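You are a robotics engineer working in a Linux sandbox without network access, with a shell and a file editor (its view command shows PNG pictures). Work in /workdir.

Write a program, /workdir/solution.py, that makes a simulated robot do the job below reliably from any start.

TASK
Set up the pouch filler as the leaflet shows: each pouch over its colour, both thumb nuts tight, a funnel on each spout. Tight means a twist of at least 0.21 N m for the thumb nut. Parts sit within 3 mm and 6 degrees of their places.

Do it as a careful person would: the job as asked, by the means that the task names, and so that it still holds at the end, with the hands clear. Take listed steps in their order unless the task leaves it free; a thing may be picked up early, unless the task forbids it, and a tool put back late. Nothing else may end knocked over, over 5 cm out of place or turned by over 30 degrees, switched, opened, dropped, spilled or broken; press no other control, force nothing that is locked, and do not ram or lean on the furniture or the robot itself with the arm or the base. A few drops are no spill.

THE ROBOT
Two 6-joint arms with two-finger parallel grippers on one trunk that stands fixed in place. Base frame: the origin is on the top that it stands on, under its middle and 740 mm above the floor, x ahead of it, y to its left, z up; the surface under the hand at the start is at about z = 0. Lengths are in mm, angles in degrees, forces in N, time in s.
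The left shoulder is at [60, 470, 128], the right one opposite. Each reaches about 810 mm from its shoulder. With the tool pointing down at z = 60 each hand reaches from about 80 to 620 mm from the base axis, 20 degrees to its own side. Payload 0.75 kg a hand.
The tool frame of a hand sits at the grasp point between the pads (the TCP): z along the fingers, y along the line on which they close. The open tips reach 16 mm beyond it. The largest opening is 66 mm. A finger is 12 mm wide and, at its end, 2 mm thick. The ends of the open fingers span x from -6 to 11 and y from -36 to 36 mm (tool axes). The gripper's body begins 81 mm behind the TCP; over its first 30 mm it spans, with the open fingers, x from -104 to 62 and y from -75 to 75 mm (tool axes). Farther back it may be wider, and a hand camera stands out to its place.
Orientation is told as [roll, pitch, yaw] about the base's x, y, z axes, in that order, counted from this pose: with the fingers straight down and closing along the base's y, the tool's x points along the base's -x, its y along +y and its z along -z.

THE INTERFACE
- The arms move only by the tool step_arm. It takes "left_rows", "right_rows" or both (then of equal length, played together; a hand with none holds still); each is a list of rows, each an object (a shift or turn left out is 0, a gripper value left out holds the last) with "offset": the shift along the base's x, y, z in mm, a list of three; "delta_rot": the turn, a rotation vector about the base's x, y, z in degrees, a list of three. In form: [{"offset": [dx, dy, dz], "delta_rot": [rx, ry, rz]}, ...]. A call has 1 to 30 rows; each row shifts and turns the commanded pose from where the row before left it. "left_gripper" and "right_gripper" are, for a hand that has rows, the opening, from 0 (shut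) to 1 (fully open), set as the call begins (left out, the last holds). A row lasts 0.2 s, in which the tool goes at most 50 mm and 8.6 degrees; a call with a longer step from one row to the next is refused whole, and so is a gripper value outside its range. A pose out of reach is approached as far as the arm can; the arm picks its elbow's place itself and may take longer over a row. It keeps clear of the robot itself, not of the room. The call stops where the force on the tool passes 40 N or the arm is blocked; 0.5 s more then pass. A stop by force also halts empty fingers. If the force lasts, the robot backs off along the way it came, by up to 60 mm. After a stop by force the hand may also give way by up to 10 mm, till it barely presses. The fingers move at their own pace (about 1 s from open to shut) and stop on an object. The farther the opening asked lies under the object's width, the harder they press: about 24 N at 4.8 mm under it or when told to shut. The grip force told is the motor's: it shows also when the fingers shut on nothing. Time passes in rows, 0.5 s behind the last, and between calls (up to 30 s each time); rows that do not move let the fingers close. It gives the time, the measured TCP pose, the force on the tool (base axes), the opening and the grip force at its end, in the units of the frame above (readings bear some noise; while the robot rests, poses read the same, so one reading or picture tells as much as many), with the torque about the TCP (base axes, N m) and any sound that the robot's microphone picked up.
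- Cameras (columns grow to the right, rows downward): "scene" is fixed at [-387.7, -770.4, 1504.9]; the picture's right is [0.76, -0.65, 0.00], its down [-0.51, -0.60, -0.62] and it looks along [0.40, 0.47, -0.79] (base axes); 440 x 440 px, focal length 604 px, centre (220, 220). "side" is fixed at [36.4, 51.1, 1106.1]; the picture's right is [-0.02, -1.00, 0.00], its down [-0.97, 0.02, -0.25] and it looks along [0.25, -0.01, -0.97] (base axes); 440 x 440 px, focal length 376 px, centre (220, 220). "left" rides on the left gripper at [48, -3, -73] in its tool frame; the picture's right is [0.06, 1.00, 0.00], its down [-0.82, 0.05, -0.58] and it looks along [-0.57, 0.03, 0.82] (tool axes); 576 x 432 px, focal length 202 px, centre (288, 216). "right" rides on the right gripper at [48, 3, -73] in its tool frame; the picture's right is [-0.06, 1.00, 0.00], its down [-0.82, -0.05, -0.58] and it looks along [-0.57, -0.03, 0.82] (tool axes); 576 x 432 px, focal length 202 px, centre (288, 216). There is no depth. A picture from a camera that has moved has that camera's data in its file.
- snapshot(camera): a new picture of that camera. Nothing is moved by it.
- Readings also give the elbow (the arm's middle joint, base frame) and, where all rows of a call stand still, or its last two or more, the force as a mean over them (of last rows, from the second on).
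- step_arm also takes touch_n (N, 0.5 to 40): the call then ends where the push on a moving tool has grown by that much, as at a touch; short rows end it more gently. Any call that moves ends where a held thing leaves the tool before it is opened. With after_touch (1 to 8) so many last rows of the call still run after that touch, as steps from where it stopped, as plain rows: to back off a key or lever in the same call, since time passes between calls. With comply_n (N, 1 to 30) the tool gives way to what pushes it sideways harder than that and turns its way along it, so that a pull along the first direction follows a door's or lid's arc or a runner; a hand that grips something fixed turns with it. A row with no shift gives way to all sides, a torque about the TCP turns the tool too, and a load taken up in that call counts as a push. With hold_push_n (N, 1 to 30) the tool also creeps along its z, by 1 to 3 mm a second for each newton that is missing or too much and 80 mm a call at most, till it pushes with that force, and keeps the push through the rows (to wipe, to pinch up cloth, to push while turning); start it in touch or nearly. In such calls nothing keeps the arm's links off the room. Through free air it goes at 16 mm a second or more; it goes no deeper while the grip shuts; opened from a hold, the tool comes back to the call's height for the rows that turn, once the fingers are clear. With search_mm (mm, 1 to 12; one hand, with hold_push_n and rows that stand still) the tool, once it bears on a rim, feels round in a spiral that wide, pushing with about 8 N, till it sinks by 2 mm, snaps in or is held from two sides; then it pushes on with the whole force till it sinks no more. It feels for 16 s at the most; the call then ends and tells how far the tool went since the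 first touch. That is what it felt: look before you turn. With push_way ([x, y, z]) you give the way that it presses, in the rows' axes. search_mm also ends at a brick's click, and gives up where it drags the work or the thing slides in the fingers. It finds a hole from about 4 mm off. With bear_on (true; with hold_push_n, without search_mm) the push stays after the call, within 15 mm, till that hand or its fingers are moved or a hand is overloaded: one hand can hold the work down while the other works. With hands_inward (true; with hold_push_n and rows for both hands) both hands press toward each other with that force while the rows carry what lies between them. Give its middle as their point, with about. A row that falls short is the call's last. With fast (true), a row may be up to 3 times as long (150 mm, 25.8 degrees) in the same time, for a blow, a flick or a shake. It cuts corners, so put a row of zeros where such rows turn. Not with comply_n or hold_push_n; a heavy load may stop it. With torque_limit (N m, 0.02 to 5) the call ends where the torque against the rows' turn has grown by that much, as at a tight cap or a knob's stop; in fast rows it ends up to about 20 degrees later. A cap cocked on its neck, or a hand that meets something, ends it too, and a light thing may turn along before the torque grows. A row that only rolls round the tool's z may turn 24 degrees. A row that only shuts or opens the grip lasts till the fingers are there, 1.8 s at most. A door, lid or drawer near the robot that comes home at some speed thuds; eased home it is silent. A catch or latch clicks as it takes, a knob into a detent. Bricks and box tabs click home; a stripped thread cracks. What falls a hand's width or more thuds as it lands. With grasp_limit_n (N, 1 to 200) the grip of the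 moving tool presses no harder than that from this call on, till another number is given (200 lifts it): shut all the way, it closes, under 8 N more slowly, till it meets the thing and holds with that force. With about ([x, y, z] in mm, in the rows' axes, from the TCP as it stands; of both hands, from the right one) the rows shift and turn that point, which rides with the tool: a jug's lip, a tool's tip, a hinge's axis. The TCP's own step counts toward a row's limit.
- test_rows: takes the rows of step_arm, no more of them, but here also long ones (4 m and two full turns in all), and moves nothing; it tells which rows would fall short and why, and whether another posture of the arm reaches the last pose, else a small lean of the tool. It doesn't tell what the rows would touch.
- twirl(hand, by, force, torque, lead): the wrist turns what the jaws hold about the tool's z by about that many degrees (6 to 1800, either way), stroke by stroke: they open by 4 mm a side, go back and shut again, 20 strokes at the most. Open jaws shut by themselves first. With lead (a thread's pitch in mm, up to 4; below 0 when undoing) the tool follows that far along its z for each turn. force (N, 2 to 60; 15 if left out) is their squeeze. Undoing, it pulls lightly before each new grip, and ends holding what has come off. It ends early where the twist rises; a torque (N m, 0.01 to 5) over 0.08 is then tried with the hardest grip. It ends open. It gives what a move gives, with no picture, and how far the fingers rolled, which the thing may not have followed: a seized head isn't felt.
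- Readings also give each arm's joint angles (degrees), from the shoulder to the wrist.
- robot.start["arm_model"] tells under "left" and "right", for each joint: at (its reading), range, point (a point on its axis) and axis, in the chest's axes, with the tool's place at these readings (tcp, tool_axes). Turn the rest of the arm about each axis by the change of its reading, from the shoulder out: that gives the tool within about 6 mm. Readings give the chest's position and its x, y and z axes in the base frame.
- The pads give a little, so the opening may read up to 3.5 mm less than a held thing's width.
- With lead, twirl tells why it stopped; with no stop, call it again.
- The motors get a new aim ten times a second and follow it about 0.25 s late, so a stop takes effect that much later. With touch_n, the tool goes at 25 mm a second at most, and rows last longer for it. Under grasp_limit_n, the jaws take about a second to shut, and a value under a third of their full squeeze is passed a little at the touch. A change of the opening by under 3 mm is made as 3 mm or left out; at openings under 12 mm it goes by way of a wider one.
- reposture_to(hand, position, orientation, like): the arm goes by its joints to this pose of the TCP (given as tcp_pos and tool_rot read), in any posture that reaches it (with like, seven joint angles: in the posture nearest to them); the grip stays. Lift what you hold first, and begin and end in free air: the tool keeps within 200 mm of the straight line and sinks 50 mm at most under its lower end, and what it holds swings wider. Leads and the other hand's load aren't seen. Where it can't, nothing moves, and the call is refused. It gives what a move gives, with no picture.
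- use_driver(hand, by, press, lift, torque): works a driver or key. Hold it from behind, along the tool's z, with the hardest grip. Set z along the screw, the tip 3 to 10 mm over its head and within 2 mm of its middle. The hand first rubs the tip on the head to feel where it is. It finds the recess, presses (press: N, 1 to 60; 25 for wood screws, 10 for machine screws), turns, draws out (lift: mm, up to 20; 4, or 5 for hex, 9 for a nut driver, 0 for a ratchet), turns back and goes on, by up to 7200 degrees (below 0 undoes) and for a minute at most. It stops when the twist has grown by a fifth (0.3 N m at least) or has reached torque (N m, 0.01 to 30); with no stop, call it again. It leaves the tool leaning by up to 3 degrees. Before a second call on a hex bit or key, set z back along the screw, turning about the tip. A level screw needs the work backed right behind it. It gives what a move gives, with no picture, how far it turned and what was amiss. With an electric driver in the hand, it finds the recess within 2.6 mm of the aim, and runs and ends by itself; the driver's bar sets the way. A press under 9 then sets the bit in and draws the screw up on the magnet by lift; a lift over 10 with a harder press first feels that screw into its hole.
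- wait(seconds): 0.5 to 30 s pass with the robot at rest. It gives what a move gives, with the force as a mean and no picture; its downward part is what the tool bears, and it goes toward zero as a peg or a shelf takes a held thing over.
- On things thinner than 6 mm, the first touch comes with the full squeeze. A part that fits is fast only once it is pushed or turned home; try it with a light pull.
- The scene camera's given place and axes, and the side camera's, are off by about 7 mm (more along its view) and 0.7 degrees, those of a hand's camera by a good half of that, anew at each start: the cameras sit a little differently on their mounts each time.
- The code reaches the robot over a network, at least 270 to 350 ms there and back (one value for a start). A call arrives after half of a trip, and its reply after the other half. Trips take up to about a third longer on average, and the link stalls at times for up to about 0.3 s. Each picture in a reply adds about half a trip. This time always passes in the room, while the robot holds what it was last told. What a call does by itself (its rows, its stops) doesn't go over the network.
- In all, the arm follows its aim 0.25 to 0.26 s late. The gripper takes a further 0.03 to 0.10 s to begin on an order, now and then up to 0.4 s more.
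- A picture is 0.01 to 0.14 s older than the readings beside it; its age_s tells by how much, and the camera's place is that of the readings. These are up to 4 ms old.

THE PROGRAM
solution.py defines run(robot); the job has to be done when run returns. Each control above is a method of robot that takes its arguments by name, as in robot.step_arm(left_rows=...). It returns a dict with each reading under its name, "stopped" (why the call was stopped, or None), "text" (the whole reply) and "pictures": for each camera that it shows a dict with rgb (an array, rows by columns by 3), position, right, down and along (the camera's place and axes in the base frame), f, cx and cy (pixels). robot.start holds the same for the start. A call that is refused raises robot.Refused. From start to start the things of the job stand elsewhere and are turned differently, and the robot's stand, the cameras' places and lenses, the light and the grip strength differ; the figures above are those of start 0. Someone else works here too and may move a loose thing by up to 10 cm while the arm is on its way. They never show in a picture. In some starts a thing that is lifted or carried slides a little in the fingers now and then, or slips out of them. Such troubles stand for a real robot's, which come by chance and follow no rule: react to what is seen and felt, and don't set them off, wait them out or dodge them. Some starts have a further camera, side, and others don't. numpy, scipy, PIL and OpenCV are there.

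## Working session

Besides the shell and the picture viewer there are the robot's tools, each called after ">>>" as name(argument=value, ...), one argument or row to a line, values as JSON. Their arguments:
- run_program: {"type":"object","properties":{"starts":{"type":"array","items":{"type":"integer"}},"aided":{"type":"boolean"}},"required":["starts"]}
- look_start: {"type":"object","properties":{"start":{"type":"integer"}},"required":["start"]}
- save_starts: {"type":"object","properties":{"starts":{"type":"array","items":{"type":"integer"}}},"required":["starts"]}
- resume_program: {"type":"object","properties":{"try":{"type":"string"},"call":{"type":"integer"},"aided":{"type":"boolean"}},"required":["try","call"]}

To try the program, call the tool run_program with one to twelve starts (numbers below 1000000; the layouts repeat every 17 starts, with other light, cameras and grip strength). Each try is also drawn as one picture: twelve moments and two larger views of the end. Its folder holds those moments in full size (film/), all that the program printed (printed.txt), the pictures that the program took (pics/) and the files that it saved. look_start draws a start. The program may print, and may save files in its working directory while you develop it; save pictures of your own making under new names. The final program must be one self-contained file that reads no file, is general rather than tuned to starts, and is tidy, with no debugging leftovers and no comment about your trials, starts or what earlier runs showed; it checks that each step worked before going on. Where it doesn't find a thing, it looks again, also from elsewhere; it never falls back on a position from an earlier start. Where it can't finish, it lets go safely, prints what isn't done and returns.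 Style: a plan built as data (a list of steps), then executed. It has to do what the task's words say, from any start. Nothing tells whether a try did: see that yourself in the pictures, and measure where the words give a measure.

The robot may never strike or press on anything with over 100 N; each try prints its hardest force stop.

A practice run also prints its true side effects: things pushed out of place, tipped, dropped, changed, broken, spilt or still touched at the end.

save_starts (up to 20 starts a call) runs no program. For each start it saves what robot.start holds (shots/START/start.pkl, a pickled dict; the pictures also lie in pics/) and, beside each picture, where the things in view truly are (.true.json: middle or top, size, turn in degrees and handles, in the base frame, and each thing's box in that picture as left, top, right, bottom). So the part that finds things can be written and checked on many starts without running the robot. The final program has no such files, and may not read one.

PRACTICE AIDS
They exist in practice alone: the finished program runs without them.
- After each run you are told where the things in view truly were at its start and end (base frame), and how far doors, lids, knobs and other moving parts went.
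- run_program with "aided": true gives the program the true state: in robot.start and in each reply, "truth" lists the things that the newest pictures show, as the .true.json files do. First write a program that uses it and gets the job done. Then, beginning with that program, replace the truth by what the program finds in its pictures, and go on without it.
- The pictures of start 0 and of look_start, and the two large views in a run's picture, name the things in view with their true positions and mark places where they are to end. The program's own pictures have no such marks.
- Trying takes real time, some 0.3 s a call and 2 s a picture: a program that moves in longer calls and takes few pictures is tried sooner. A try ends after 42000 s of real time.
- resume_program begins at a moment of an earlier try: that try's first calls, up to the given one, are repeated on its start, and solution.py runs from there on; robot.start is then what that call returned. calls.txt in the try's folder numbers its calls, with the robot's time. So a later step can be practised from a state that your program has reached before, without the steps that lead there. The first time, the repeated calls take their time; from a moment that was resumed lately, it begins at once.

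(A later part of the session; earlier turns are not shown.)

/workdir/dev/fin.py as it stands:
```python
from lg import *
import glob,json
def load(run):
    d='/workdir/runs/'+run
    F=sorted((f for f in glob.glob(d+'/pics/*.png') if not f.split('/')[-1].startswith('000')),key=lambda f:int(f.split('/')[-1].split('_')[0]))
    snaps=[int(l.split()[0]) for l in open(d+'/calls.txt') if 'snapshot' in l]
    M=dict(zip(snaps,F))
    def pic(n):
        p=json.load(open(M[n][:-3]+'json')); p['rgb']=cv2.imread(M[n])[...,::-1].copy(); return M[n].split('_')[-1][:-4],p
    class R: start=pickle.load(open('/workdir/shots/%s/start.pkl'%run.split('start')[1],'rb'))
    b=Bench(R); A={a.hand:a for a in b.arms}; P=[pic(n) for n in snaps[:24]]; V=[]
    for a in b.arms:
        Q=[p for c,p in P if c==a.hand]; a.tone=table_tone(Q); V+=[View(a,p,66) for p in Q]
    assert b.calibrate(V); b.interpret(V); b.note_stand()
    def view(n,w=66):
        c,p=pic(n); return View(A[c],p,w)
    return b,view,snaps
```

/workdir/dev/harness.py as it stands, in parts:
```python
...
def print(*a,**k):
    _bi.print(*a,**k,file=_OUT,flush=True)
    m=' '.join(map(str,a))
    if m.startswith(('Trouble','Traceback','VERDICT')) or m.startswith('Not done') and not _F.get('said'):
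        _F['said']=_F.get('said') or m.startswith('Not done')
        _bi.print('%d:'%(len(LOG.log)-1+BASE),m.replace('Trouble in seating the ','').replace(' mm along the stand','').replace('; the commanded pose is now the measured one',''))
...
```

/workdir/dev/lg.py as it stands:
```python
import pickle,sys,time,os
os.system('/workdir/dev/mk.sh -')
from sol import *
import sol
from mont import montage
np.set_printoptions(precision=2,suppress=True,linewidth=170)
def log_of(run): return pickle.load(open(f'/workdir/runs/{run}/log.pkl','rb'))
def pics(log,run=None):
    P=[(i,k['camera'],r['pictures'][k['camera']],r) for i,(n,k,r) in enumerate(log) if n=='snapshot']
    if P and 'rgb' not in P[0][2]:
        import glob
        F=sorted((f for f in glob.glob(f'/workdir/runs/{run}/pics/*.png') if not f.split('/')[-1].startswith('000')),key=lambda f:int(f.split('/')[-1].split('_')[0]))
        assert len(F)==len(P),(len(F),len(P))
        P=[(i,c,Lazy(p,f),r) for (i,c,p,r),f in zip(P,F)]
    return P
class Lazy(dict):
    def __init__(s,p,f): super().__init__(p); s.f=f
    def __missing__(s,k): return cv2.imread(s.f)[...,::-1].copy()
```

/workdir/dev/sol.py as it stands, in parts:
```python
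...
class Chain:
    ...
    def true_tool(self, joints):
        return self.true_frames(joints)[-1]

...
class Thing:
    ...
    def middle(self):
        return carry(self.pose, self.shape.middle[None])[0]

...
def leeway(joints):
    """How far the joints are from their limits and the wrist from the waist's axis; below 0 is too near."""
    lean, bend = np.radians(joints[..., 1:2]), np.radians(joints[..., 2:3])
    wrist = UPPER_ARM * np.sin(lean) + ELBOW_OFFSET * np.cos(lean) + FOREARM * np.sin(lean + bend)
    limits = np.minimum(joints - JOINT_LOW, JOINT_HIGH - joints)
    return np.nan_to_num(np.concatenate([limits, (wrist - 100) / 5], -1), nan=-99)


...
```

View /workdir/v/m.png

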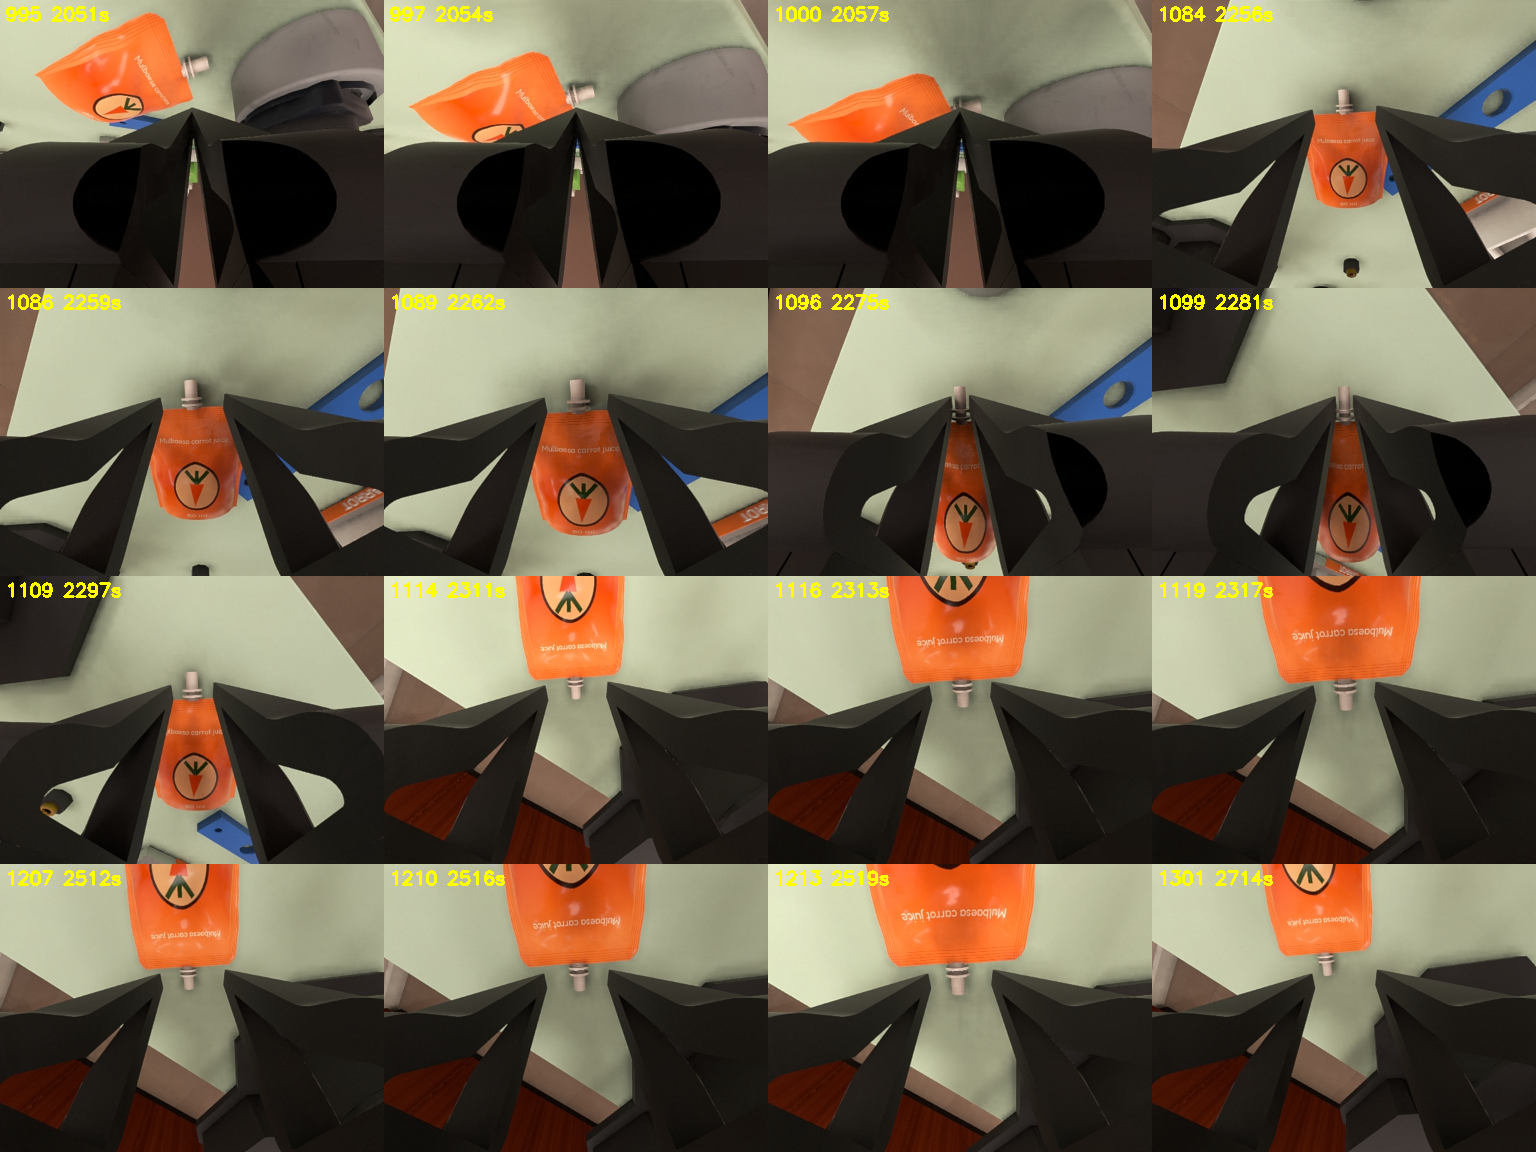

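```bash
cd /workdir/dev; sed -n 60,289p src/e_planning.py; sed -n 68,94p src/a_geometry.py; sed -n 150,155p src/a_geometry.py
```

```text
        outside = np.maximum(corners.min(0) - points, points - corners.max(0)).max(-1) - radii
        near = outside < 40
        outside[near] = (thing.shape.distance(carry(inv(thing.pose), points[near]))
                         - np.broadcast_to(radii, near.shape)[near])
        gaps.append(outside.min(-1))
    return np.stack(gaps, -1)


def crowding(gaps, wanted):
    return (np.maximum(1 - gaps / wanted, 0)**2).sum(-1)


def leeway(joints):
    """How far the joints are from their limits and the wrist from the waist's axis; below 0 is too near."""
    lean, bend = np.radians(joints[..., 1:2]), np.radians(joints[..., 2:3])
    wrist = UPPER_ARM * np.sin(lean) + ELBOW_OFFSET * np.cos(lean) + FOREARM * np.sin(lean + bend)
    limits = np.minimum(joints - JOINT_LOW, JOINT_HIGH - joints)
    return np.nan_to_num(np.concatenate([limits, (wrist - 100) / 5], -1), nan=-99)


def strokes(thing, way):
    """Starts and ends for fingertips that push the thing this way, with the doubt that it follows.

    They start behind it or on its rear edge, in its middle or to one side; they glance off a slanting side.
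    """
    corners, across = carry(thing.pose, thing.shape.corners), np.cross(UP, unit(way))
    sides, outline = (corners - thing.middle) @ across, ConvexHull(corners[:, :2]).equations
    back = np.outer(np.arange(-thing.shape.radius, thing.shape.radius + 20, 3), -unit(way))
    for side, doubt in (0, 0), (0.6 * sides.min(), 0.5), (0.6 * sides.max(), 0.5):
        line = thing.top_over(thing.middle + side * across + back)
        for edge in np.flatnonzero(line[:, Z] > 1)[-1:]:
            facing = outline[(outline @ (*line[edge, :2], 1)).argmax(), :2]
            doubt += 10 * (1 + facing @ unit(way)[:2]) + RANDOM.random()
            yield line[edge + 4], line[edge + 1] + way, doubt
            yield line[edge - 1], line[edge - 1] + way - min(9, line[edge - 1, Z]) * UP, doubt + 3


def pushed(thing, point, way):
    """The poses that a thing passes while this point of it is moved; pushed off its middle, it turns."""
    poses, reach = [thing.pose], thing.shape.radius / 2
    marks = carry(inv(thing.pose), np.array([thing.middle, point]))
    for _ in range(6):
        middle, point = carry(poses[-1], marks)
        lever = np.cross(UP, point - middle) / reach
        turn = lever @ way / 6 / (1 + lever @ lever)
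        poses.append(shift(*middle + way / 6 - turn * lever) @ spin(Z, np.degrees(turn / reach))
                     @ shift(*-middle) @ poses[-1])
    return np.array(poses)


class Planner:
    """Finds grasps and ways among the given things."""

    def __init__(self, room, things):
        self.room, self.things = room, [thing for thing in things if not thing.bearer]

    def without(self, thing):
        return Planner(self.room, [other for other in self.things if other is not thing])

    def gaps(self, arm, joints, hand):
        frames, balls = arm.true_frames(joints), {**ARM_BALLS, 6: hand}
        points = np.concatenate([carry(frames[link], balls[link][:, :3]) for link in balls], -2)
        radii = np.concatenate([balls[link][:, 3] for link in balls])
        gaps = gaps_to(self.things, self.room, points, radii)
        other_arm = (points[..., 1] * arm.side - radii).min(-1) + 290
        return np.concatenate([gaps, other_arm[..., None]], -1)

    def efforts(self, arm, tools, opening, height):
        """What it costs to come down from this height to each tool pose; infinite where it can't."""
        ways = np.stack([arm.above(tools, z) for z in np.linspace(0, height, 4)], -3)
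        joints = arm.joints_for(ways)
        spare = leeway(joints).min(-2)
        fit = (spare.min(-1) > 0) & (abs(tools[..., 2, 1]) < 0.55) & (tools[..., 2, 2] < 0.1)
        gaps = self.gaps(arm, joints[fit], hand_balls(opening)).min(-2)
        backward, aslant, upward = tools[fit][:, 2, :3].T
        cost = (4 * crowding(gaps[:, 1:], 30) + crowding(spare[fit], 15) + 2 * (1 + upward) + backward.clip(0)
                + 20 * (abs(aslant) - 0.2).clip(0) + 20 * np.ptp(ways[fit][..., :3, 2], axis=1).max(1))
        costs = np.full(fit.shape, np.inf)
        costs[fit] = np.where(gaps.min(-1) > 1.2, cost, np.inf)
        return costs

    def options(self, arm, part, pose, grasps, height):
        """For each grasp, the cost and the tool pose of its best turn about the part's axis."""
        tools = pose @ part.turns[:, None] @ grasps
        costs = self.efforts(arm, tools, part.opening, height)
        return costs.min(0), tools[costs.argmin(0), np.arange(len(grasps))]

    def move(self, arms, thing, target, purpose="seat"):
        """The easiest way to take the thing to the target with one grasp, or None."""
        part, planner, moves = PARTS[thing.name], self.without(thing), []
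        grasps, entry = (part.grasps, part.entry) if purpose == "seat" else (np.r_[part.grasps, part.spares], 40)
        for arm in arms:
            taking, picks = planner.options(arm, part, thing.pose, grasps, HOVER)
            able = np.isfinite(taking)
            if able.any():
                putting, places = planner.options(arm, part, target, grasps[able], entry)
                costs = taking[able] + putting + norm(grasps[able, :2, 3], axis=1) / 20
                best = costs.argmin()
                moves.append(Move(purpose, costs[best], arm, thing, picks[able][best], places[best], target,
                                  part.opening))
        return cheapest(moves)

    def can_take(self, arms, thing):
        return self.move(arms, thing, thing.pose, "relay") is not None

    def free_spots(self, thing, later):
        """Poses on the bare table where the thing could wait, the nearest and roomiest first."""
        others = self.without(thing).things + later.things
        spots = GRID[::8, ::8][(self.room.bare & self.room.within(60) & (GRID[..., 0] > 70))[::8, ::8]]
        spots = spots[(abs(spots[:, 1]) < 380) & (spots[:, 0] < 520)]
        shape = thing.shape
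        rests = [spin(Z, heading_of(thing.pose)) @ pose for rest in shape.rests
                 if tilt_of(rest) < tilt_of(thing.pose) + 40 for pose in shape.headings(rest, 45)]
        poses = np.array([shift(*spot) @ rest for spot in spots for rest in rests])
        gaps = gaps_to(others, self.room, carry(poses, shape.skin), 0)[:, 1:]
        costs = (3 * crowding(gaps, 40) + norm(poses[:, :2, 3] - thing.pose[:2, 3], axis=1) / 300
                 - poses[:, 2, 2] / 2)
        clear = gaps.min(1) > 18
        return poses[clear][costs[clear].argsort()]

    def relay(self, arms, thing, later, target=None):
        """A move to a spot from which the thing can be taken again among the later things.

        With a target, one more move has to get it there.
        """
        moves = []
        for spot in self.free_spots(thing, later)[:400] if self.can_take(arms, thing) else ():
            waiting = Thing(thing.name, thing.shape, spot)
            onward = later.move(arms, waiting, *(spot, "relay") if target is None else (target, "seat"))
            first = onward and self.move(arms, thing, spot, "relay")
            if first:
                moves.append(first._replace(cost=first.cost + onward.cost))
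                if len(moves) == 12 or moves[-1].cost < 1:
                    break
        return cheapest(moves)

    def nudge(self, arms, thing):
        """A move that pushes a thing out into the open with the shut fingertips, or None."""
        planner, moves = self.without(thing), []
        ways = carry(spin(Z, RANDOM.uniform(0, 30)), np.r_[circle(45, 0, sides=12), circle(90, 0, sides=12)])
        for way in ways[ways[:, X] >= min(100 - thing.middle[X], 0)]:
            for start, end, doubt in strokes(thing, way):
                poses = pushed(thing, end - way, way)
                gaps = gaps_to(planner.things, self.room, carry(poses, thing.shape.skin), 0)[:, 1:]
                if (gaps < np.minimum(gaps[0] - 2, 3)).any():
                    continue
                move = cheapest(self.push(arm, thing, start, end, poses[-1]) for arm in arms)
                if move:
                    awkward = crowding(gaps, 60) + (off_waist(poses[:, :3, 3]) - 530).clip(0) / 25
                    stuck = not planner.can_take(arms, Thing(thing.name, thing.shape, move.target))
                    if not stuck or awkward[-1] <= awkward[0]:
                        moves.append(move._replace(cost=move.cost + doubt + awkward[-1] + 5 * stuck))
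        return cheapest(moves)

    def push(self, arm, thing, start, end, target):
        """The easiest way for the shut fingertips to push the thing from start to end."""
        planner, picks, places = self.without(thing), shift(*start) @ FINGERTIPS, shift(*end) @ FINGERTIPS
        costs = (self.efforts(arm, picks, 0, HOVER) + planner.efforts(arm, (picks + places) / 2, 0, 0)
                 + planner.efforts(arm, places, 0, HOVER)) / 6
        return Move("nudge", costs.min(), arm, thing, picks[costs.argmin()], places[costs.argmin()], target, 0)

    def set_aside(self, arm, later):
        """A move that puts the held thing on the table, near the hand."""
        thing, part = arm.held, PARTS[arm.held.name]
        spots = self.free_spots(Thing(thing.name, thing.shape, arm.tool @ thing.pose), later)[:400]
        for spot in spots:
            costs, places = self.options(arm, part, spot, inv(thing.pose)[None], 40)
            if costs[0] < 4:
                return Move("relay", costs[0], arm, thing, None, places[0], spot, part.opening)
        raise Trouble("no place to set the %s down was found" % thing.name)

    def viewpoints(self, arm, x, y):
        """Joint readings from which the hand's camera sees this place from several sides."""
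        sight = arm.mount @ shift(0, -100, 240)
        tools = np.array([shift(x, y, 70) @ spin(Z, heading) @ spin(Y, lean) @ FINGERS_DOWN @ shift(*-sight[:3, 3])
                          for heading in range(0, 360, 20) for lean in (-45, -30, 5, 20)])
        joints = arm.joints_for(tools[self.efforts(arm, tools, 66, 0) < 2])
        return joints[joints[:, 5].argsort()][::len(joints) // 5 + 1]

    def hazards(self, arm, joints, hand):
        """The gaps at these joint readings, and the risk there; a load is to stay low and over free table."""
        gaps = self.gaps(arm, joints, hand)
        risks = 40 * crowding(gaps, 40) + 150 * crowding(gaps, 22)
        if arm.held:
            load = carry(arm.true_tool(joints) @ arm.held.pose, arm.held.shape.skin[::2])
            below = gaps_to(self.things, self.room, np.minimum(load, (np.inf, np.inf, 12)), 0)
            fall = load[..., Z].min(-1) / 70
            risks += fall**2 + (2 + 3 * fall) * crowding(below[:, 1:].clip(0), 40)
        return gaps, risks

    def route(self, arm, start, end, hand):
        """Joint waypoints from start to end that keep clear of everything, or None.

        They are the cheapest path through random postures, whose links are checked as needed.
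        """
        least = np.minimum(self.gaps(arm, np.array([start, end]), hand).min(0) - 3, 12)
        steps = RANDOM.normal(size=(900, 6)) * (80, 80, 0, 15, 15, 15) * RANDOM.random((900, 1))
        steps[:, Z] = RANDOM.random(900)**1.5 * 220
        steps[:12] = np.outer(np.repeat(np.arange(1, 7), 2), (0, 0, 30, 0, 0, 0))
        shares = np.resize([0, 1], 900) + np.r_[np.zeros(12), np.resize([0, 0, 1, -1], 888) * RANDOM.random(888)]
        anchors = arm.true_tool(start + np.outer(shares, end - start))
        if arm.held:
            steps[12::3, Z] = (anchors[:, Z, 3].min() - anchors[12::3, Z, 3]) * RANDOM.uniform(0.5, 1.2, 296)
        nodes = arm.joints_for(nudged(anchors, steps))
        nodes = np.r_[[start, end], nodes[leeway(nodes).min(1) > 0]]
        gaps, risks = self.hazards(arm, nodes, hand)
        nodes, risks = [values[(gaps > least).all(1)][:200] for values in (nodes, risks)]
        lengths = norm((nodes[:, None] - nodes) * (1, 1, 1, 0.3, 0.5, 0.2), axis=-1)
        costs = 20 + lengths * (1 + (risks[:, None] + risks) / 2)
        checked = np.eye(len(nodes), dtype=bool)
        while True:
            totals, after = dijkstra(costs, indices=1, return_predecessors=True, directed=False)
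            if not np.isfinite(totals[0]):
                return None
            path = [0]
            while path[-1] != 1:
                path.append(after[path[-1]])
            links = [link for link in zip(path, path[1:]) if not checked[link]]
            if not links:
                return list(nodes[path[1:]])
            for i, j in links:
                gaps, risks = self.hazards(arm, np.linspace(nodes[i], nodes[j], 4 + int(lengths[i, j] / 2)), hand)
                cost = 20 + lengths[i, j] * (1 + risks.mean())
                costs[i, j] = costs[j, i] = cost if (gaps > least).all() else np.inf
                checked[i, j] = checked[j, i] = True


def cheapest(moves):
    return min((move for move in moves if move and np.isfinite(move.cost)), key=lambda move: move.cost,
               default=None)
def tilt_of(pose):
    return np.degrees(np.arccos(np.clip(pose[2, 2], -1, 1)))


def heading_of(pose):
    return np.degrees(np.arctan2(pose[1, 0], pose[0, 0]))


def unit(vectors):
    return vectors / (norm(vectors, axis=-1, keepdims=True) + 1e-12)


# ----------------------------------------------------------------------- kinematics

SHOULDER = np.array([60.0, 470.0, 128.0])
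UPPER_ARM, ELBOW_OFFSET, FOREARM, HAND = 300.0, 59.55, 300.0, 199.8
STRETCH = 593.0
FINGERS_DOWN = spin(Y, 180)
JOINT_LOW = np.array([-170, -95, 28, -130, 12, -168])
JOINT_HIGH = np.array([170, 64, 168, 130, 120, 168])


class Chain:
    """One arm's kinematics, with the errors of its readings and of its camera's mount.

    error holds six joint offsets, the shoulder's shift and the mount's shift and turn.
    """


def off_waist(points):
    """How far the points are from the nearer arm's first axis."""
    return np.hypot(points[..., X] - SHOULDER[X], abs(points[..., Y]) - SHOULDER[Y])
```

```bash
cd /workdir/dev; cat > t35.py <<'EOF'
from fin import *
b,view,snaps=load('034_start217')
print([(a.hand,a.error.round(1)) for a in b.arms])
for n in (735,745,851,856,1109,1114,1116,1119,1213,1301,1304,1307):
    v=view(n); a=v.arm; print(n,'joints',v.joints.round(1),'tcp',a.true_tool(v.joints)[:3,3].round(),'z',a.true_tool(v.joints)[:3,2].round(2),'leeway',leeway(v.joints).round())
for t in b.scene: print(t.name,t.middle.round(),end='; ')
EOF
python3 t35.py
```

```text
[('left', array([-0.1, -0.2, -0.3,  0.8, -0.5,  1.9,  0.2,  1. , -2.8, -7.1, -0.8,  4.1,  0.2, -0. , -0.3])), ('right', array([  0.1,   0.2,   0.1,  -0.3,  -0.5,  -4.1,  -0.1,  -1. ,   1.4, -10.5,  -0.7,  10.4,   0.5,  -0.2,   0.1]))]
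735 joints [120.5  21.6 118.  -60.6 111.6 150.3] tcp [  76. -177.  153.] z [ 1.   -0.08 -0.02] leeway [50. 42. 50. 69.  8. 18. 52.]
745 joints [120.4  25.3 118.3 -60.2 109.9 153.6] tcp [  76. -176.  131.] z [ 1.   -0.07 -0.  ] leeway [50. 39. 50. 70. 10. 14. 52.]
851 joints [109.7 -27.9 152.9 -34.9  48.3 -89.1] tcp [  73. -256.   73.] z [ 0.33  0.33 -0.88] leeway [60. 67. 15. 95. 36. 79. 12.]
856 joints [110.6 -20.  158.  -45.3  37.7 -74.9] tcp [  71. -256.   33.] z [ 0.33  0.35 -0.88] leeway [59. 75. 10. 85. 26. 93. 11.]
1109 joints [ 85.2 -12.9 142.    9.7  60.8  42.1] tcp [  47. -278.   49.] z [-0.15 -0.15 -0.98] leeway [ 85.  77.  26. 120.  49. 126.  25.]
1114 joints [115.2 -29.4 149.5 -20.2  58.1 -90.6] tcp [  38. -286.   78.] z [ 0.24  0.18 -0.95] leeway [ 55.  66.  18. 110.  46.  77.  13.]
1116 joints [114.3 -25.3 153.8 -22.6  48.4 -87.2] tcp [  38. -284.   48.] z [ 0.22  0.21 -0.95] leeway [ 56.  70.  14. 107.  36.  81.  12.]
1119 joints [115.7 -22.6 155.3 -25.2  45.4 -82.9] tcp [  38. -285.   35.] z [ 0.24  0.21 -0.95] leeway [ 54.  72.  13. 105.  33.  85.  12.]
1213 joints [115.3 -22.4 155.4 -23.9  45.5 -84.8] tcp [  37. -288.   33.] z [ 0.23  0.19 -0.95] leeway [ 55.  73.  13. 106.  34.  83.  12.]
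1301 joints [115.  -37.  153.  -17.7  60.  -92.4] tcp [  42. -308.   80.] z [ 0.2   0.2  -0.96] leeway [ 55.  58.  15. 112.  48.  76.   7.]
1304 joints [114.3 -34.3 154.7 -16.4  55.6 -93.3] tcp [  38. -308.   65.] z [ 0.18  0.18 -0.97] leeway [ 56.  61.  13. 114.  44.  75.   8.]
1307 joints [114.3 -34.3 154.7 -16.4  55.6 -93.4] tcp [  38. -308.   64.] z [ 0.18  0.18 -0.97] leeway [ 56.  61.  13. 114.  44.  75.   8.]
bridge [229.  25.   5.]; leaflet [ 632. -480.  132.]; leaflet [628. -20. 132.]; stand [353. -17.  70.]; rack [195. 274.  19.]; holder [459. 329.   6.]; kale [ 477. -138.   61.]; kale [ 440. -309.   60.]; carrot [ 366. -230.   60.]; carrot [ 168. -247.   60.]; nut [484.  81.  10.]; nut [504.  14.  10.]; funnel [413. 366.  33.]; funnel [307. 392.  27.]; funnel [599. 264.  29.]; funnel [567. 440.  21.]; 
```

```bash
cd /workdir/dev; grep -n "class Room" -A95 src/d_finding.py | cut -c1-130 | head -120; grep -ln "test_rows" *.py
```

```text
151:class Room:
152-    """The walls behind and beside the table, the leaflets before them, the robot's feet, and clutter."""
153-
154-    TRUNK, FOOT, FOOT_PLATE, FOOT_PLATE_HIGH = 45, 78, 115, 20
155-    CLUTTER_HIGH, LEAFLET_HIGH, LEAFLET_DEEP = 112, 265, 193
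156-
157-    def __init__(self, views):
158-        seen = np.zeros(GRID.shape[:2], np.uint8)
159-        for view in views:
160-            laid, sharpness = top_view(view, np.dstack([view.colours["table"], view.open_area()]), 0)
161-            seen |= (laid[..., 0] > 0.7) & (sharpness * laid[..., 1] > 0.08)
162-        _, labels, sizes, _ = cv2.connectedComponentsWithStats(seen)
163-        table = labels == 1 + sizes[1:, cv2.CC_STAT_AREA].argmax()
164-        self.back = GRID[table.sum(1) > 12, 0, 0].max()
165-        self.side = GRID[0, table.sum(0) > 25, 1].max()
166-        self.leaflets = list(self.find_leaflets(table))
167-        self.clutter, self.bare, self.lasting = np.full(GRID.shape[:2], 999.0), table, None
168-
169-    def find_leaflets(self, table):
170-        """A leaflet leans back from where the table ends well short of the wall; it is taken a little larger."""
171-        ys, ends = GRID[0, :, 1], np.where(table & (GRID[..., 0] < self.back - 140), GRID[..., 0], 0).max(0)
172-        short = (ends < self.back - 160) & (ends > self.back - 300)
173-        for columns in np.split(np.arange(len(ys)), np.flatnonzero(np.diff(short)) + 1):
174-            if short[columns[0]] and len(columns) > 20:
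175-                slope, foot = siegelslopes(ends[columns], ys[columns])
176-                corners = [(foot + slope * y + x - 8, y, z) for y in ys[columns[[0, -1]]] + (-10, 10) for x, z
177-                           in ((0, 0), (self.LEAFLET_DEEP, 0), (self.LEAFLET_DEEP, self.LEAFLET_HIGH))]
178-                yield Thing("leaflet", Shape(("pale", np.array(corners))), np.eye(4))
179-
180-    def within(self, margin):
181-        """The cells that lie this far from the walls, and nearly as far from the robot's feet."""
182-        return np.minimum.reduce([self.back - GRID[..., X], self.side - GRID[..., Y],
183-                                  off_waist(GRID) - self.FOOT_PLATE + 15]) > margin
184-
185-    def distance(self, points):
186-        """How far the points are from all but the table and the leaflets."""
187-        x, y, z = np.moveaxis(points, -1, 0)
188-        cells = ((points[..., :2] - GRID[0, 0]) / CELL).round().astype(int).clip(0, np.array(GRID.shape[:2]) - 1)
189-        waist = off_waist(points)
190-        clutter = np.minimum(self.clutter[cells[..., 0], cells[..., 1]], waist - self.FOOT)
191-        return np.minimum.reduce([self.back - x, self.side - y, np.hypot(x, y) - self.TRUNK,
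192-                                  np.maximum(clutter, z - self.CLUTTER_HIGH),
193-                                  np.maximum(waist - self.FOOT_PLATE, z - self.FOOT_PLATE_HIGH)])
194-
195-    def note_clutter(self, views, scene):
196-        """Notes what covers the table, or dims it as clear plastic does, and is none of the things.
197-
198-        The first clutter stays noted, since a fallen part may later lie too close to tell it apart.
199-        """
200-        votes, weights = np.zeros((2,) + GRID.shape, np.float32)
201-        for view in views:
202-            image = np.dstack([view.colours["table"], view.colours["lit table"], view.open_area(scene)])
203-            laid, sharpness = top_view(view, image, 0)
204-            weights += sharpness[..., None] * laid[..., 2:]
205-            votes += sharpness[..., None] * laid[..., 2:] * laid[..., :2]
206-        known = footprint(scene, 28)
207-        self.bare = (votes > 0.45 * weights + 0.01)[..., 0] | known
208-        others = (votes < 0.45 * weights - 0.01) & (self.within(25) & ~known)[..., None]
209-        covered, dim = cv2.split(cv2.morphologyEx(others.astype(np.uint8), cv2.MORPH_OPEN, np.ones((6, 6))))
210-        taken = dim & (distances(covered) < 100)
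211-        clutter = distances(taken) - distances(1 - taken) - 4
212-        self.lasting = clutter if self.lasting is None else self.lasting
213-        self.clutter = np.minimum(clutter, self.lasting)
```

```bash
cd /workdir; ls; cmp solution.py solution_034_final.py && echo same; wc -l dev/src/*.py; cat dev/mk.sh
```

```text
dev
pics
runs
shots
solution.py
solution_029_final.py
solution_034_final.py
src_028_backup
start0
tools_list.py
v
same
  168 dev/src/a_geometry.py
  172 dev/src/b_shapes.py
  258 dev/src/c_vision.py
  213 dev/src/d_finding.py
  289 dev/src/e_planning.py
  181 dev/src/f_motion.py
  283 dev/src/g_bench.py
  213 dev/src/h_skills.py
  267 dev/src/i_run.py
 2044 total
#!/bin/bash
# mk.sh - : only sol.py ; mk.sh final ; mk.sh dbg [run cp] 
cd /workdir/dev
( cat src/*.py tracing.py; echo "RESUME=None"; echo "import pickle as _pk" ) > sol.py
case "$1" in
 final) cat src/*.py | grep -v '#D$' > ../solution.py;;
 dbg) ( cat src/*.py tracing.py; if [ -n "$2" ]; then printf "RESUME='/workdir/runs/$2/cp%03d.pkl'\n" $3; else echo "RESUME=None"; fi; echo "FAULTS=${FAULTS:-None}"; cat harness.py ) > ../solution.py;;
esac
```

```bash
cd /workdir/dev; cat src/e_planning.py
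```

```text
# ------------------------------------------------------------- grasps and free ways

Part = namedtuple("Part", "shape count turns grasps spares widths opening squeeze entry")
Move = namedtuple("Move", "purpose cost arm thing pick place target opening")


def pinches(z, headings, leans, off_centre=0.0):
    """Tool poses, in a part's frame, that put the pads on its axis at height z."""
    return np.array([shift(z=z) @ spin(Z, heading) @ spin(Y, lean) @ FINGERS_DOWN
                     @ shift(off_centre) @ shift(*-PAD) for heading in headings for lean in leans])


NONE = np.zeros((0, 4, 4))
SPOUT_PINCHES = (pinches(106, (80, 90, 100), range(-60, 1, 10)),
                 pinches(106, range(0, 180, 15), range(-110, 111, 10)))
BRIDGE_PINCHES = (pinches(8, [0], range(-35, 36, 5)),
                  np.concatenate([shift(x) @ pinches(8, [0], range(-40, 41, 20)) for x in (-35, 35)]))
FUNNEL_PINCHES = (pinches(47, [0], range(-100, 101, 10)),
                  np.r_[pinches(47, [0], range(110, 251, 10)), pinches(13, [0], range(85, 276, 15))])
PARTS = {
    "rack": Part(RACK, 1, turns(180), pinches(26, [90], range(-30, 31, 10)), NONE, [18.5], 38, 200, 50),
    "kale": Part(POUCHES["kale"], 2, turns(180), *SPOUT_PINCHES, [13], 38, 10, 75),
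    "carrot": Part(POUCHES["carrot"], 2, turns(180), *SPOUT_PINCHES, [13], 38, 10, 75),
    "bridge": Part(BRIDGE, 1, turns(180), *BRIDGE_PINCHES, [44], 58, 200, 45),
    "nut": Part(NUT, 2, turns(45), pinches(9.5, [22.5], [0], PAD[0]),
                pinches(12, [22.5], range(-180, 180, 5)), [28], 46, 200, 40),
    "funnel": Part(FUNNEL, 4, turns(15), *FUNNEL_PINCHES, [52.6, 31.6], 66, 200, 65)}
FINGERTIPS = pinches(9, range(0, 360, 30), (-40, -20, 0, 20))
HOVER = 55

ARM_BALLS = {1: np.array([(0, 0, z, 45) for z in (150, 225, 300)]),
             2: np.array([(x, 0, 0, 42) for x in range(0, 301, 60)])}
BODY_BALLS = [(48, 0, -88, 22), (-82, 0, -112, 31), (-45, 0, -118, 26), (0, 0, -135, 40), (0, 0, -170, 36),
              *[(0, y, -98, 25) for y in (-52, -26, 0, 26, 52)]]
FINGER_BALLS = np.concatenate([
    np.array(tip) + np.outer([0, 0.1, 0.22, 0.4, 0.65, 1], np.subtract(root, tip)) for tip, root in (
        ((9, 1, 16.7, 0), (9, 36, -37, 2)), ((9, 1, 16.7, 0), (21, 8, -46, 2)),
        ((-1.3, 1, 16, 0), (-26, 8, -57, 2)), ((-1.3, 2, 16, 0), (-21, 29, -57, 2)),
        ((4, 3, 10, 2), (-2, 19, -62, 24)))])
KNUCKLE_BALLS = [(15, 29, -49, 8), (-19, 29, -60, 8)]


def hand_balls(opening, held=None):
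    """Balls (x, y, z, radius) in the tool frame that cover the hand and what it holds."""
    finger = np.r_[FINGER_BALLS, KNUCKLE_BALLS] + (0, opening / 2, 0, 0)
    balls = [BODY_BALLS, finger, finger * (1, -1, 1, 1)]
    if held:
        skin = carry(held.pose, held.shape.skin)
        balls.append(np.c_[skin, np.full(len(skin), 2)])
    return np.concatenate(balls)


def gaps_to(things, room, points, radii):
    """The least distance of each set of balls to the table, the room and each of the things."""
    gaps = [(points[..., Z] - radii).min(-1), (room.distance(points) - radii).min(-1)]
    for thing in things:
        corners = carry(thing.pose, thing.shape.corners)
        outside = np.maximum(corners.min(0) - points, points - corners.max(0)).max(-1) - radii
        near = outside < 40
        outside[near] = (thing.shape.distance(carry(inv(thing.pose), points[near]))
                         - np.broadcast_to(radii, near.shape)[near])
        gaps.append(outside.min(-1))
    return np.stack(gaps, -1)


def crowding(gaps, wanted):
    return (np.maximum(1 - gaps / wanted, 0)**2).sum(-1)


def leeway(joints):
    """How far the joints are from their limits and the wrist from the waist's axis; below 0 is too near."""
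    lean, bend = np.radians(joints[..., 1:2]), np.radians(joints[..., 2:3])
    wrist = UPPER_ARM * np.sin(lean) + ELBOW_OFFSET * np.cos(lean) + FOREARM * np.sin(lean + bend)
    limits = np.minimum(joints - JOINT_LOW, JOINT_HIGH - joints)
    return np.nan_to_num(np.concatenate([limits, (wrist - 100) / 5], -1), nan=-99)


def strokes(thing, way):
    """Starts and ends for fingertips that push the thing this way, with the doubt that it follows.

    They start behind it or on its rear edge, in its middle or to one side; they glance off a slanting side.
    """
    corners, across = carry(thing.pose, thing.shape.corners), np.cross(UP, unit(way))
    sides, outline = (corners - thing.middle) @ across, ConvexHull(corners[:, :2]).equations
    back = np.outer(np.arange(-thing.shape.radius, thing.shape.radius + 20, 3), -unit(way))
    for side, doubt in (0, 0), (0.6 * sides.min(), 0.5), (0.6 * sides.max(), 0.5):
        line = thing.top_over(thing.middle + side * across + back)
        for edge in np.flatnonzero(line[:, Z] > 1)[-1:]:
            facing = outline[(outline @ (*line[edge, :2], 1)).argmax(), :2]
            doubt += 10 * (1 + facing @ unit(way)[:2]) + RANDOM.random()
            yield line[edge + 4], line[edge + 1] + way, doubt
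            yield line[edge - 1], line[edge - 1] + way - min(9, line[edge - 1, Z]) * UP, doubt + 3


def pushed(thing, point, way):
    """The poses that a thing passes while this point of it is moved; pushed off its middle, it turns."""
    poses, reach = [thing.pose], thing.shape.radius / 2
    marks = carry(inv(thing.pose), np.array([thing.middle, point]))
    for _ in range(6):
        middle, point = carry(poses[-1], marks)
        lever = np.cross(UP, point - middle) / reach
        turn = lever @ way / 6 / (1 + lever @ lever)
        poses.append(shift(*middle + way / 6 - turn * lever) @ spin(Z, np.degrees(turn / reach))
                     @ shift(*-middle) @ poses[-1])
    return np.array(poses)


class Planner:
    """Finds grasps and ways among the given things."""

    def __init__(self, room, things):
        self.room, self.things = room, [thing for thing in things if not thing.bearer]

    def without(self, thing):
        return Planner(self.room, [other for other in self.things if other is not thing])

    def gaps(self, arm, joints, hand):
        frames, balls = arm.true_frames(joints), {**ARM_BALLS, 6: hand}
        points = np.concatenate([carry(frames[link], balls[link][:, :3]) for link in balls], -2)
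        radii = np.concatenate([balls[link][:, 3] for link in balls])
        gaps = gaps_to(self.things, self.room, points, radii)
        other_arm = (points[..., 1] * arm.side - radii).min(-1) + 290
        return np.concatenate([gaps, other_arm[..., None]], -1)

    def efforts(self, arm, tools, opening, height):
        """What it costs to come down from this height to each tool pose; infinite where it can't."""
        ways = np.stack([arm.above(tools, z) for z in np.linspace(0, height, 4)], -3)
        joints = arm.joints_for(ways)
        spare = leeway(joints).min(-2)
        fit = (spare.min(-1) > 0) & (abs(tools[..., 2, 1]) < 0.55) & (tools[..., 2, 2] < 0.1)
        gaps = self.gaps(arm, joints[fit], hand_balls(opening)).min(-2)
        backward, aslant, upward = tools[fit][:, 2, :3].T
        cost = (4 * crowding(gaps[:, 1:], 30) + crowding(spare[fit], 15) + 2 * (1 + upward) + backward.clip(0)
                + 20 * (abs(aslant) - 0.2).clip(0) + 20 * np.ptp(ways[fit][..., :3, 2], axis=1).max(1))
        costs = np.full(fit.shape, np.inf)
        costs[fit] = np.where(gaps.min(-1) > 1.2, cost, np.inf)
        return costs

    def options(self, arm, part, pose, grasps, height):
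        """For each grasp, the cost and the tool pose of its best turn about the part's axis."""
        tools = pose @ part.turns[:, None] @ grasps
        costs = self.efforts(arm, tools, part.opening, height)
        return costs.min(0), tools[costs.argmin(0), np.arange(len(grasps))]

    def move(self, arms, thing, target, purpose="seat"):
        """The easiest way to take the thing to the target with one grasp, or None."""
        part, planner, moves = PARTS[thing.name], self.without(thing), []
        grasps, entry = (part.grasps, part.entry) if purpose == "seat" else (np.r_[part.grasps, part.spares], 40)
        for arm in arms:
            taking, picks = planner.options(arm, part, thing.pose, grasps, HOVER)
            able = np.isfinite(taking)
            if able.any():
                putting, places = planner.options(arm, part, target, grasps[able], entry)
                costs = taking[able] + putting + norm(grasps[able, :2, 3], axis=1) / 20
                best = costs.argmin()
                moves.append(Move(purpose, costs[best], arm, thing, picks[able][best], places[best], target,
                                  part.opening))
        return cheapest(moves)

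    def can_take(self, arms, thing):
        return self.move(arms, thing, thing.pose, "relay") is not None

    def free_spots(self, thing, later):
        """Poses on the bare table where the thing could wait, the nearest and roomiest first."""
        others = self.without(thing).things + later.things
        spots = GRID[::8, ::8][(self.room.bare & self.room.within(60) & (GRID[..., 0] > 70))[::8, ::8]]
        spots = spots[(abs(spots[:, 1]) < 380) & (spots[:, 0] < 520)]
        shape = thing.shape
        rests = [spin(Z, heading_of(thing.pose)) @ pose for rest in shape.rests
                 if tilt_of(rest) < tilt_of(thing.pose) + 40 for pose in shape.headings(rest, 45)]
        poses = np.array([shift(*spot) @ rest for spot in spots for rest in rests])
        gaps = gaps_to(others, self.room, carry(poses, shape.skin), 0)[:, 1:]
        costs = (3 * crowding(gaps, 40) + norm(poses[:, :2, 3] - thing.pose[:2, 3], axis=1) / 300
                 - poses[:, 2, 2] / 2)
        clear = gaps.min(1) > 18
        return poses[clear][costs[clear].argsort()]

    def relay(self, arms, thing, later, target=None):
        """A move to a spot from which the thing can be taken again among the later things.

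        With a target, one more move has to get it there.
        """
        moves = []
        for spot in self.free_spots(thing, later)[:400] if self.can_take(arms, thing) else ():
            waiting = Thing(thing.name, thing.shape, spot)
            onward = later.move(arms, waiting, *(spot, "relay") if target is None else (target, "seat"))
            first = onward and self.move(arms, thing, spot, "relay")
            if first:
                moves.append(first._replace(cost=first.cost + onward.cost))
                if len(moves) == 12 or moves[-1].cost < 1:
                    break
        return cheapest(moves)

    def nudge(self, arms, thing):
        """A move that pushes a thing out into the open with the shut fingertips, or None."""
        planner, moves = self.without(thing), []
        ways = carry(spin(Z, RANDOM.uniform(0, 30)), np.r_[circle(45, 0, sides=12), circle(90, 0, sides=12)])
        for way in ways[ways[:, X] >= min(100 - thing.middle[X], 0)]:
            for start, end, doubt in strokes(thing, way):
                poses = pushed(thing, end - way, way)
                gaps = gaps_to(planner.things, self.room, carry(poses, thing.shape.skin), 0)[:, 1:]
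                if (gaps < np.minimum(gaps[0] - 2, 3)).any():
                    continue
                move = cheapest(self.push(arm, thing, start, end, poses[-1]) for arm in arms)
                if move:
                    awkward = crowding(gaps, 60) + (off_waist(poses[:, :3, 3]) - 530).clip(0) / 25
                    stuck = not planner.can_take(arms, Thing(thing.name, thing.shape, move.target))
                    if not stuck or awkward[-1] <= awkward[0]:
                        moves.append(move._replace(cost=move.cost + doubt + awkward[-1] + 5 * stuck))
        return cheapest(moves)

    def push(self, arm, thing, start, end, target):
        """The easiest way for the shut fingertips to push the thing from start to end."""
        planner, picks, places = self.without(thing), shift(*start) @ FINGERTIPS, shift(*end) @ FINGERTIPS
        costs = (self.efforts(arm, picks, 0, HOVER) + planner.efforts(arm, (picks + places) / 2, 0, 0)
                 + planner.efforts(arm, places, 0, HOVER)) / 6
        return Move("nudge", costs.min(), arm, thing, picks[costs.argmin()], places[costs.argmin()], target, 0)

    def set_aside(self, arm, later):
        """A move that puts the held thing on the table, near the hand."""
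        thing, part = arm.held, PARTS[arm.held.name]
        spots = self.free_spots(Thing(thing.name, thing.shape, arm.tool @ thing.pose), later)[:400]
        for spot in spots:
            costs, places = self.options(arm, part, spot, inv(thing.pose)[None], 40)
            if costs[0] < 4:
                return Move("relay", costs[0], arm, thing, None, places[0], spot, part.opening)
        raise Trouble("no place to set the %s down was found" % thing.name)

    def viewpoints(self, arm, x, y):
        """Joint readings from which the hand's camera sees this place from several sides."""
        sight = arm.mount @ shift(0, -100, 240)
        tools = np.array([shift(x, y, 70) @ spin(Z, heading) @ spin(Y, lean) @ FINGERS_DOWN @ shift(*-sight[:3, 3])
                          for heading in range(0, 360, 20) for lean in (-45, -30, 5, 20)])
        joints = arm.joints_for(tools[self.efforts(arm, tools, 66, 0) < 2])
        return joints[joints[:, 5].argsort()][::len(joints) // 5 + 1]

    def hazards(self, arm, joints, hand):
        """The gaps at these joint readings, and the risk there; a load is to stay low and over free table."""
        gaps = self.gaps(arm, joints, hand)
        risks = 40 * crowding(gaps, 40) + 150 * crowding(gaps, 22)
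        if arm.held:
            load = carry(arm.true_tool(joints) @ arm.held.pose, arm.held.shape.skin[::2])
            below = gaps_to(self.things, self.room, np.minimum(load, (np.inf, np.inf, 12)), 0)
            fall = load[..., Z].min(-1) / 70
            risks += fall**2 + (2 + 3 * fall) * crowding(below[:, 1:].clip(0), 40)
        return gaps, risks

    def route(self, arm, start, end, hand):
        """Joint waypoints from start to end that keep clear of everything, or None.

        They are the cheapest path through random postures, whose links are checked as needed.
        """
        least = np.minimum(self.gaps(arm, np.array([start, end]), hand).min(0) - 3, 12)
        steps = RANDOM.normal(size=(900, 6)) * (80, 80, 0, 15, 15, 15) * RANDOM.random((900, 1))
        steps[:, Z] = RANDOM.random(900)**1.5 * 220
        steps[:12] = np.outer(np.repeat(np.arange(1, 7), 2), (0, 0, 30, 0, 0, 0))
        shares = np.resize([0, 1], 900) + np.r_[np.zeros(12), np.resize([0, 0, 1, -1], 888) * RANDOM.random(888)]
        anchors = arm.true_tool(start + np.outer(shares, end - start))
        if arm.held:
            steps[12::3, Z] = (anchors[:, Z, 3].min() - anchors[12::3, Z, 3]) * RANDOM.uniform(0.5, 1.2, 296)
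        nodes = arm.joints_for(nudged(anchors, steps))
        nodes = np.r_[[start, end], nodes[leeway(nodes).min(1) > 0]]
        gaps, risks = self.hazards(arm, nodes, hand)
        nodes, risks = [values[(gaps > least).all(1)][:200] for values in (nodes, risks)]
        lengths = norm((nodes[:, None] - nodes) * (1, 1, 1, 0.3, 0.5, 0.2), axis=-1)
        costs = 20 + lengths * (1 + (risks[:, None] + risks) / 2)
        checked = np.eye(len(nodes), dtype=bool)
        while True:
            totals, after = dijkstra(costs, indices=1, return_predecessors=True, directed=False)
            if not np.isfinite(totals[0]):
                return None
            path = [0]
            while path[-1] != 1:
                path.append(after[path[-1]])
            links = [link for link in zip(path, path[1:]) if not checked[link]]
            if not links:
                return list(nodes[path[1:]])
            for i, j in links:
                gaps, risks = self.hazards(arm, np.linspace(nodes[i], nodes[j], 4 + int(lengths[i, j] / 2)), hand)
                cost = 20 + lengths[i, j] * (1 + risks.mean())
                costs[i, j] = costs[j, i] = cost if (gaps > least).all() else np.inf
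                checked[i, j] = checked[j, i] = True


def cheapest(moves):
    return min((move for move in moves if move and np.isfinite(move.cost)), key=lambda move: move.cost,
               default=None)
```

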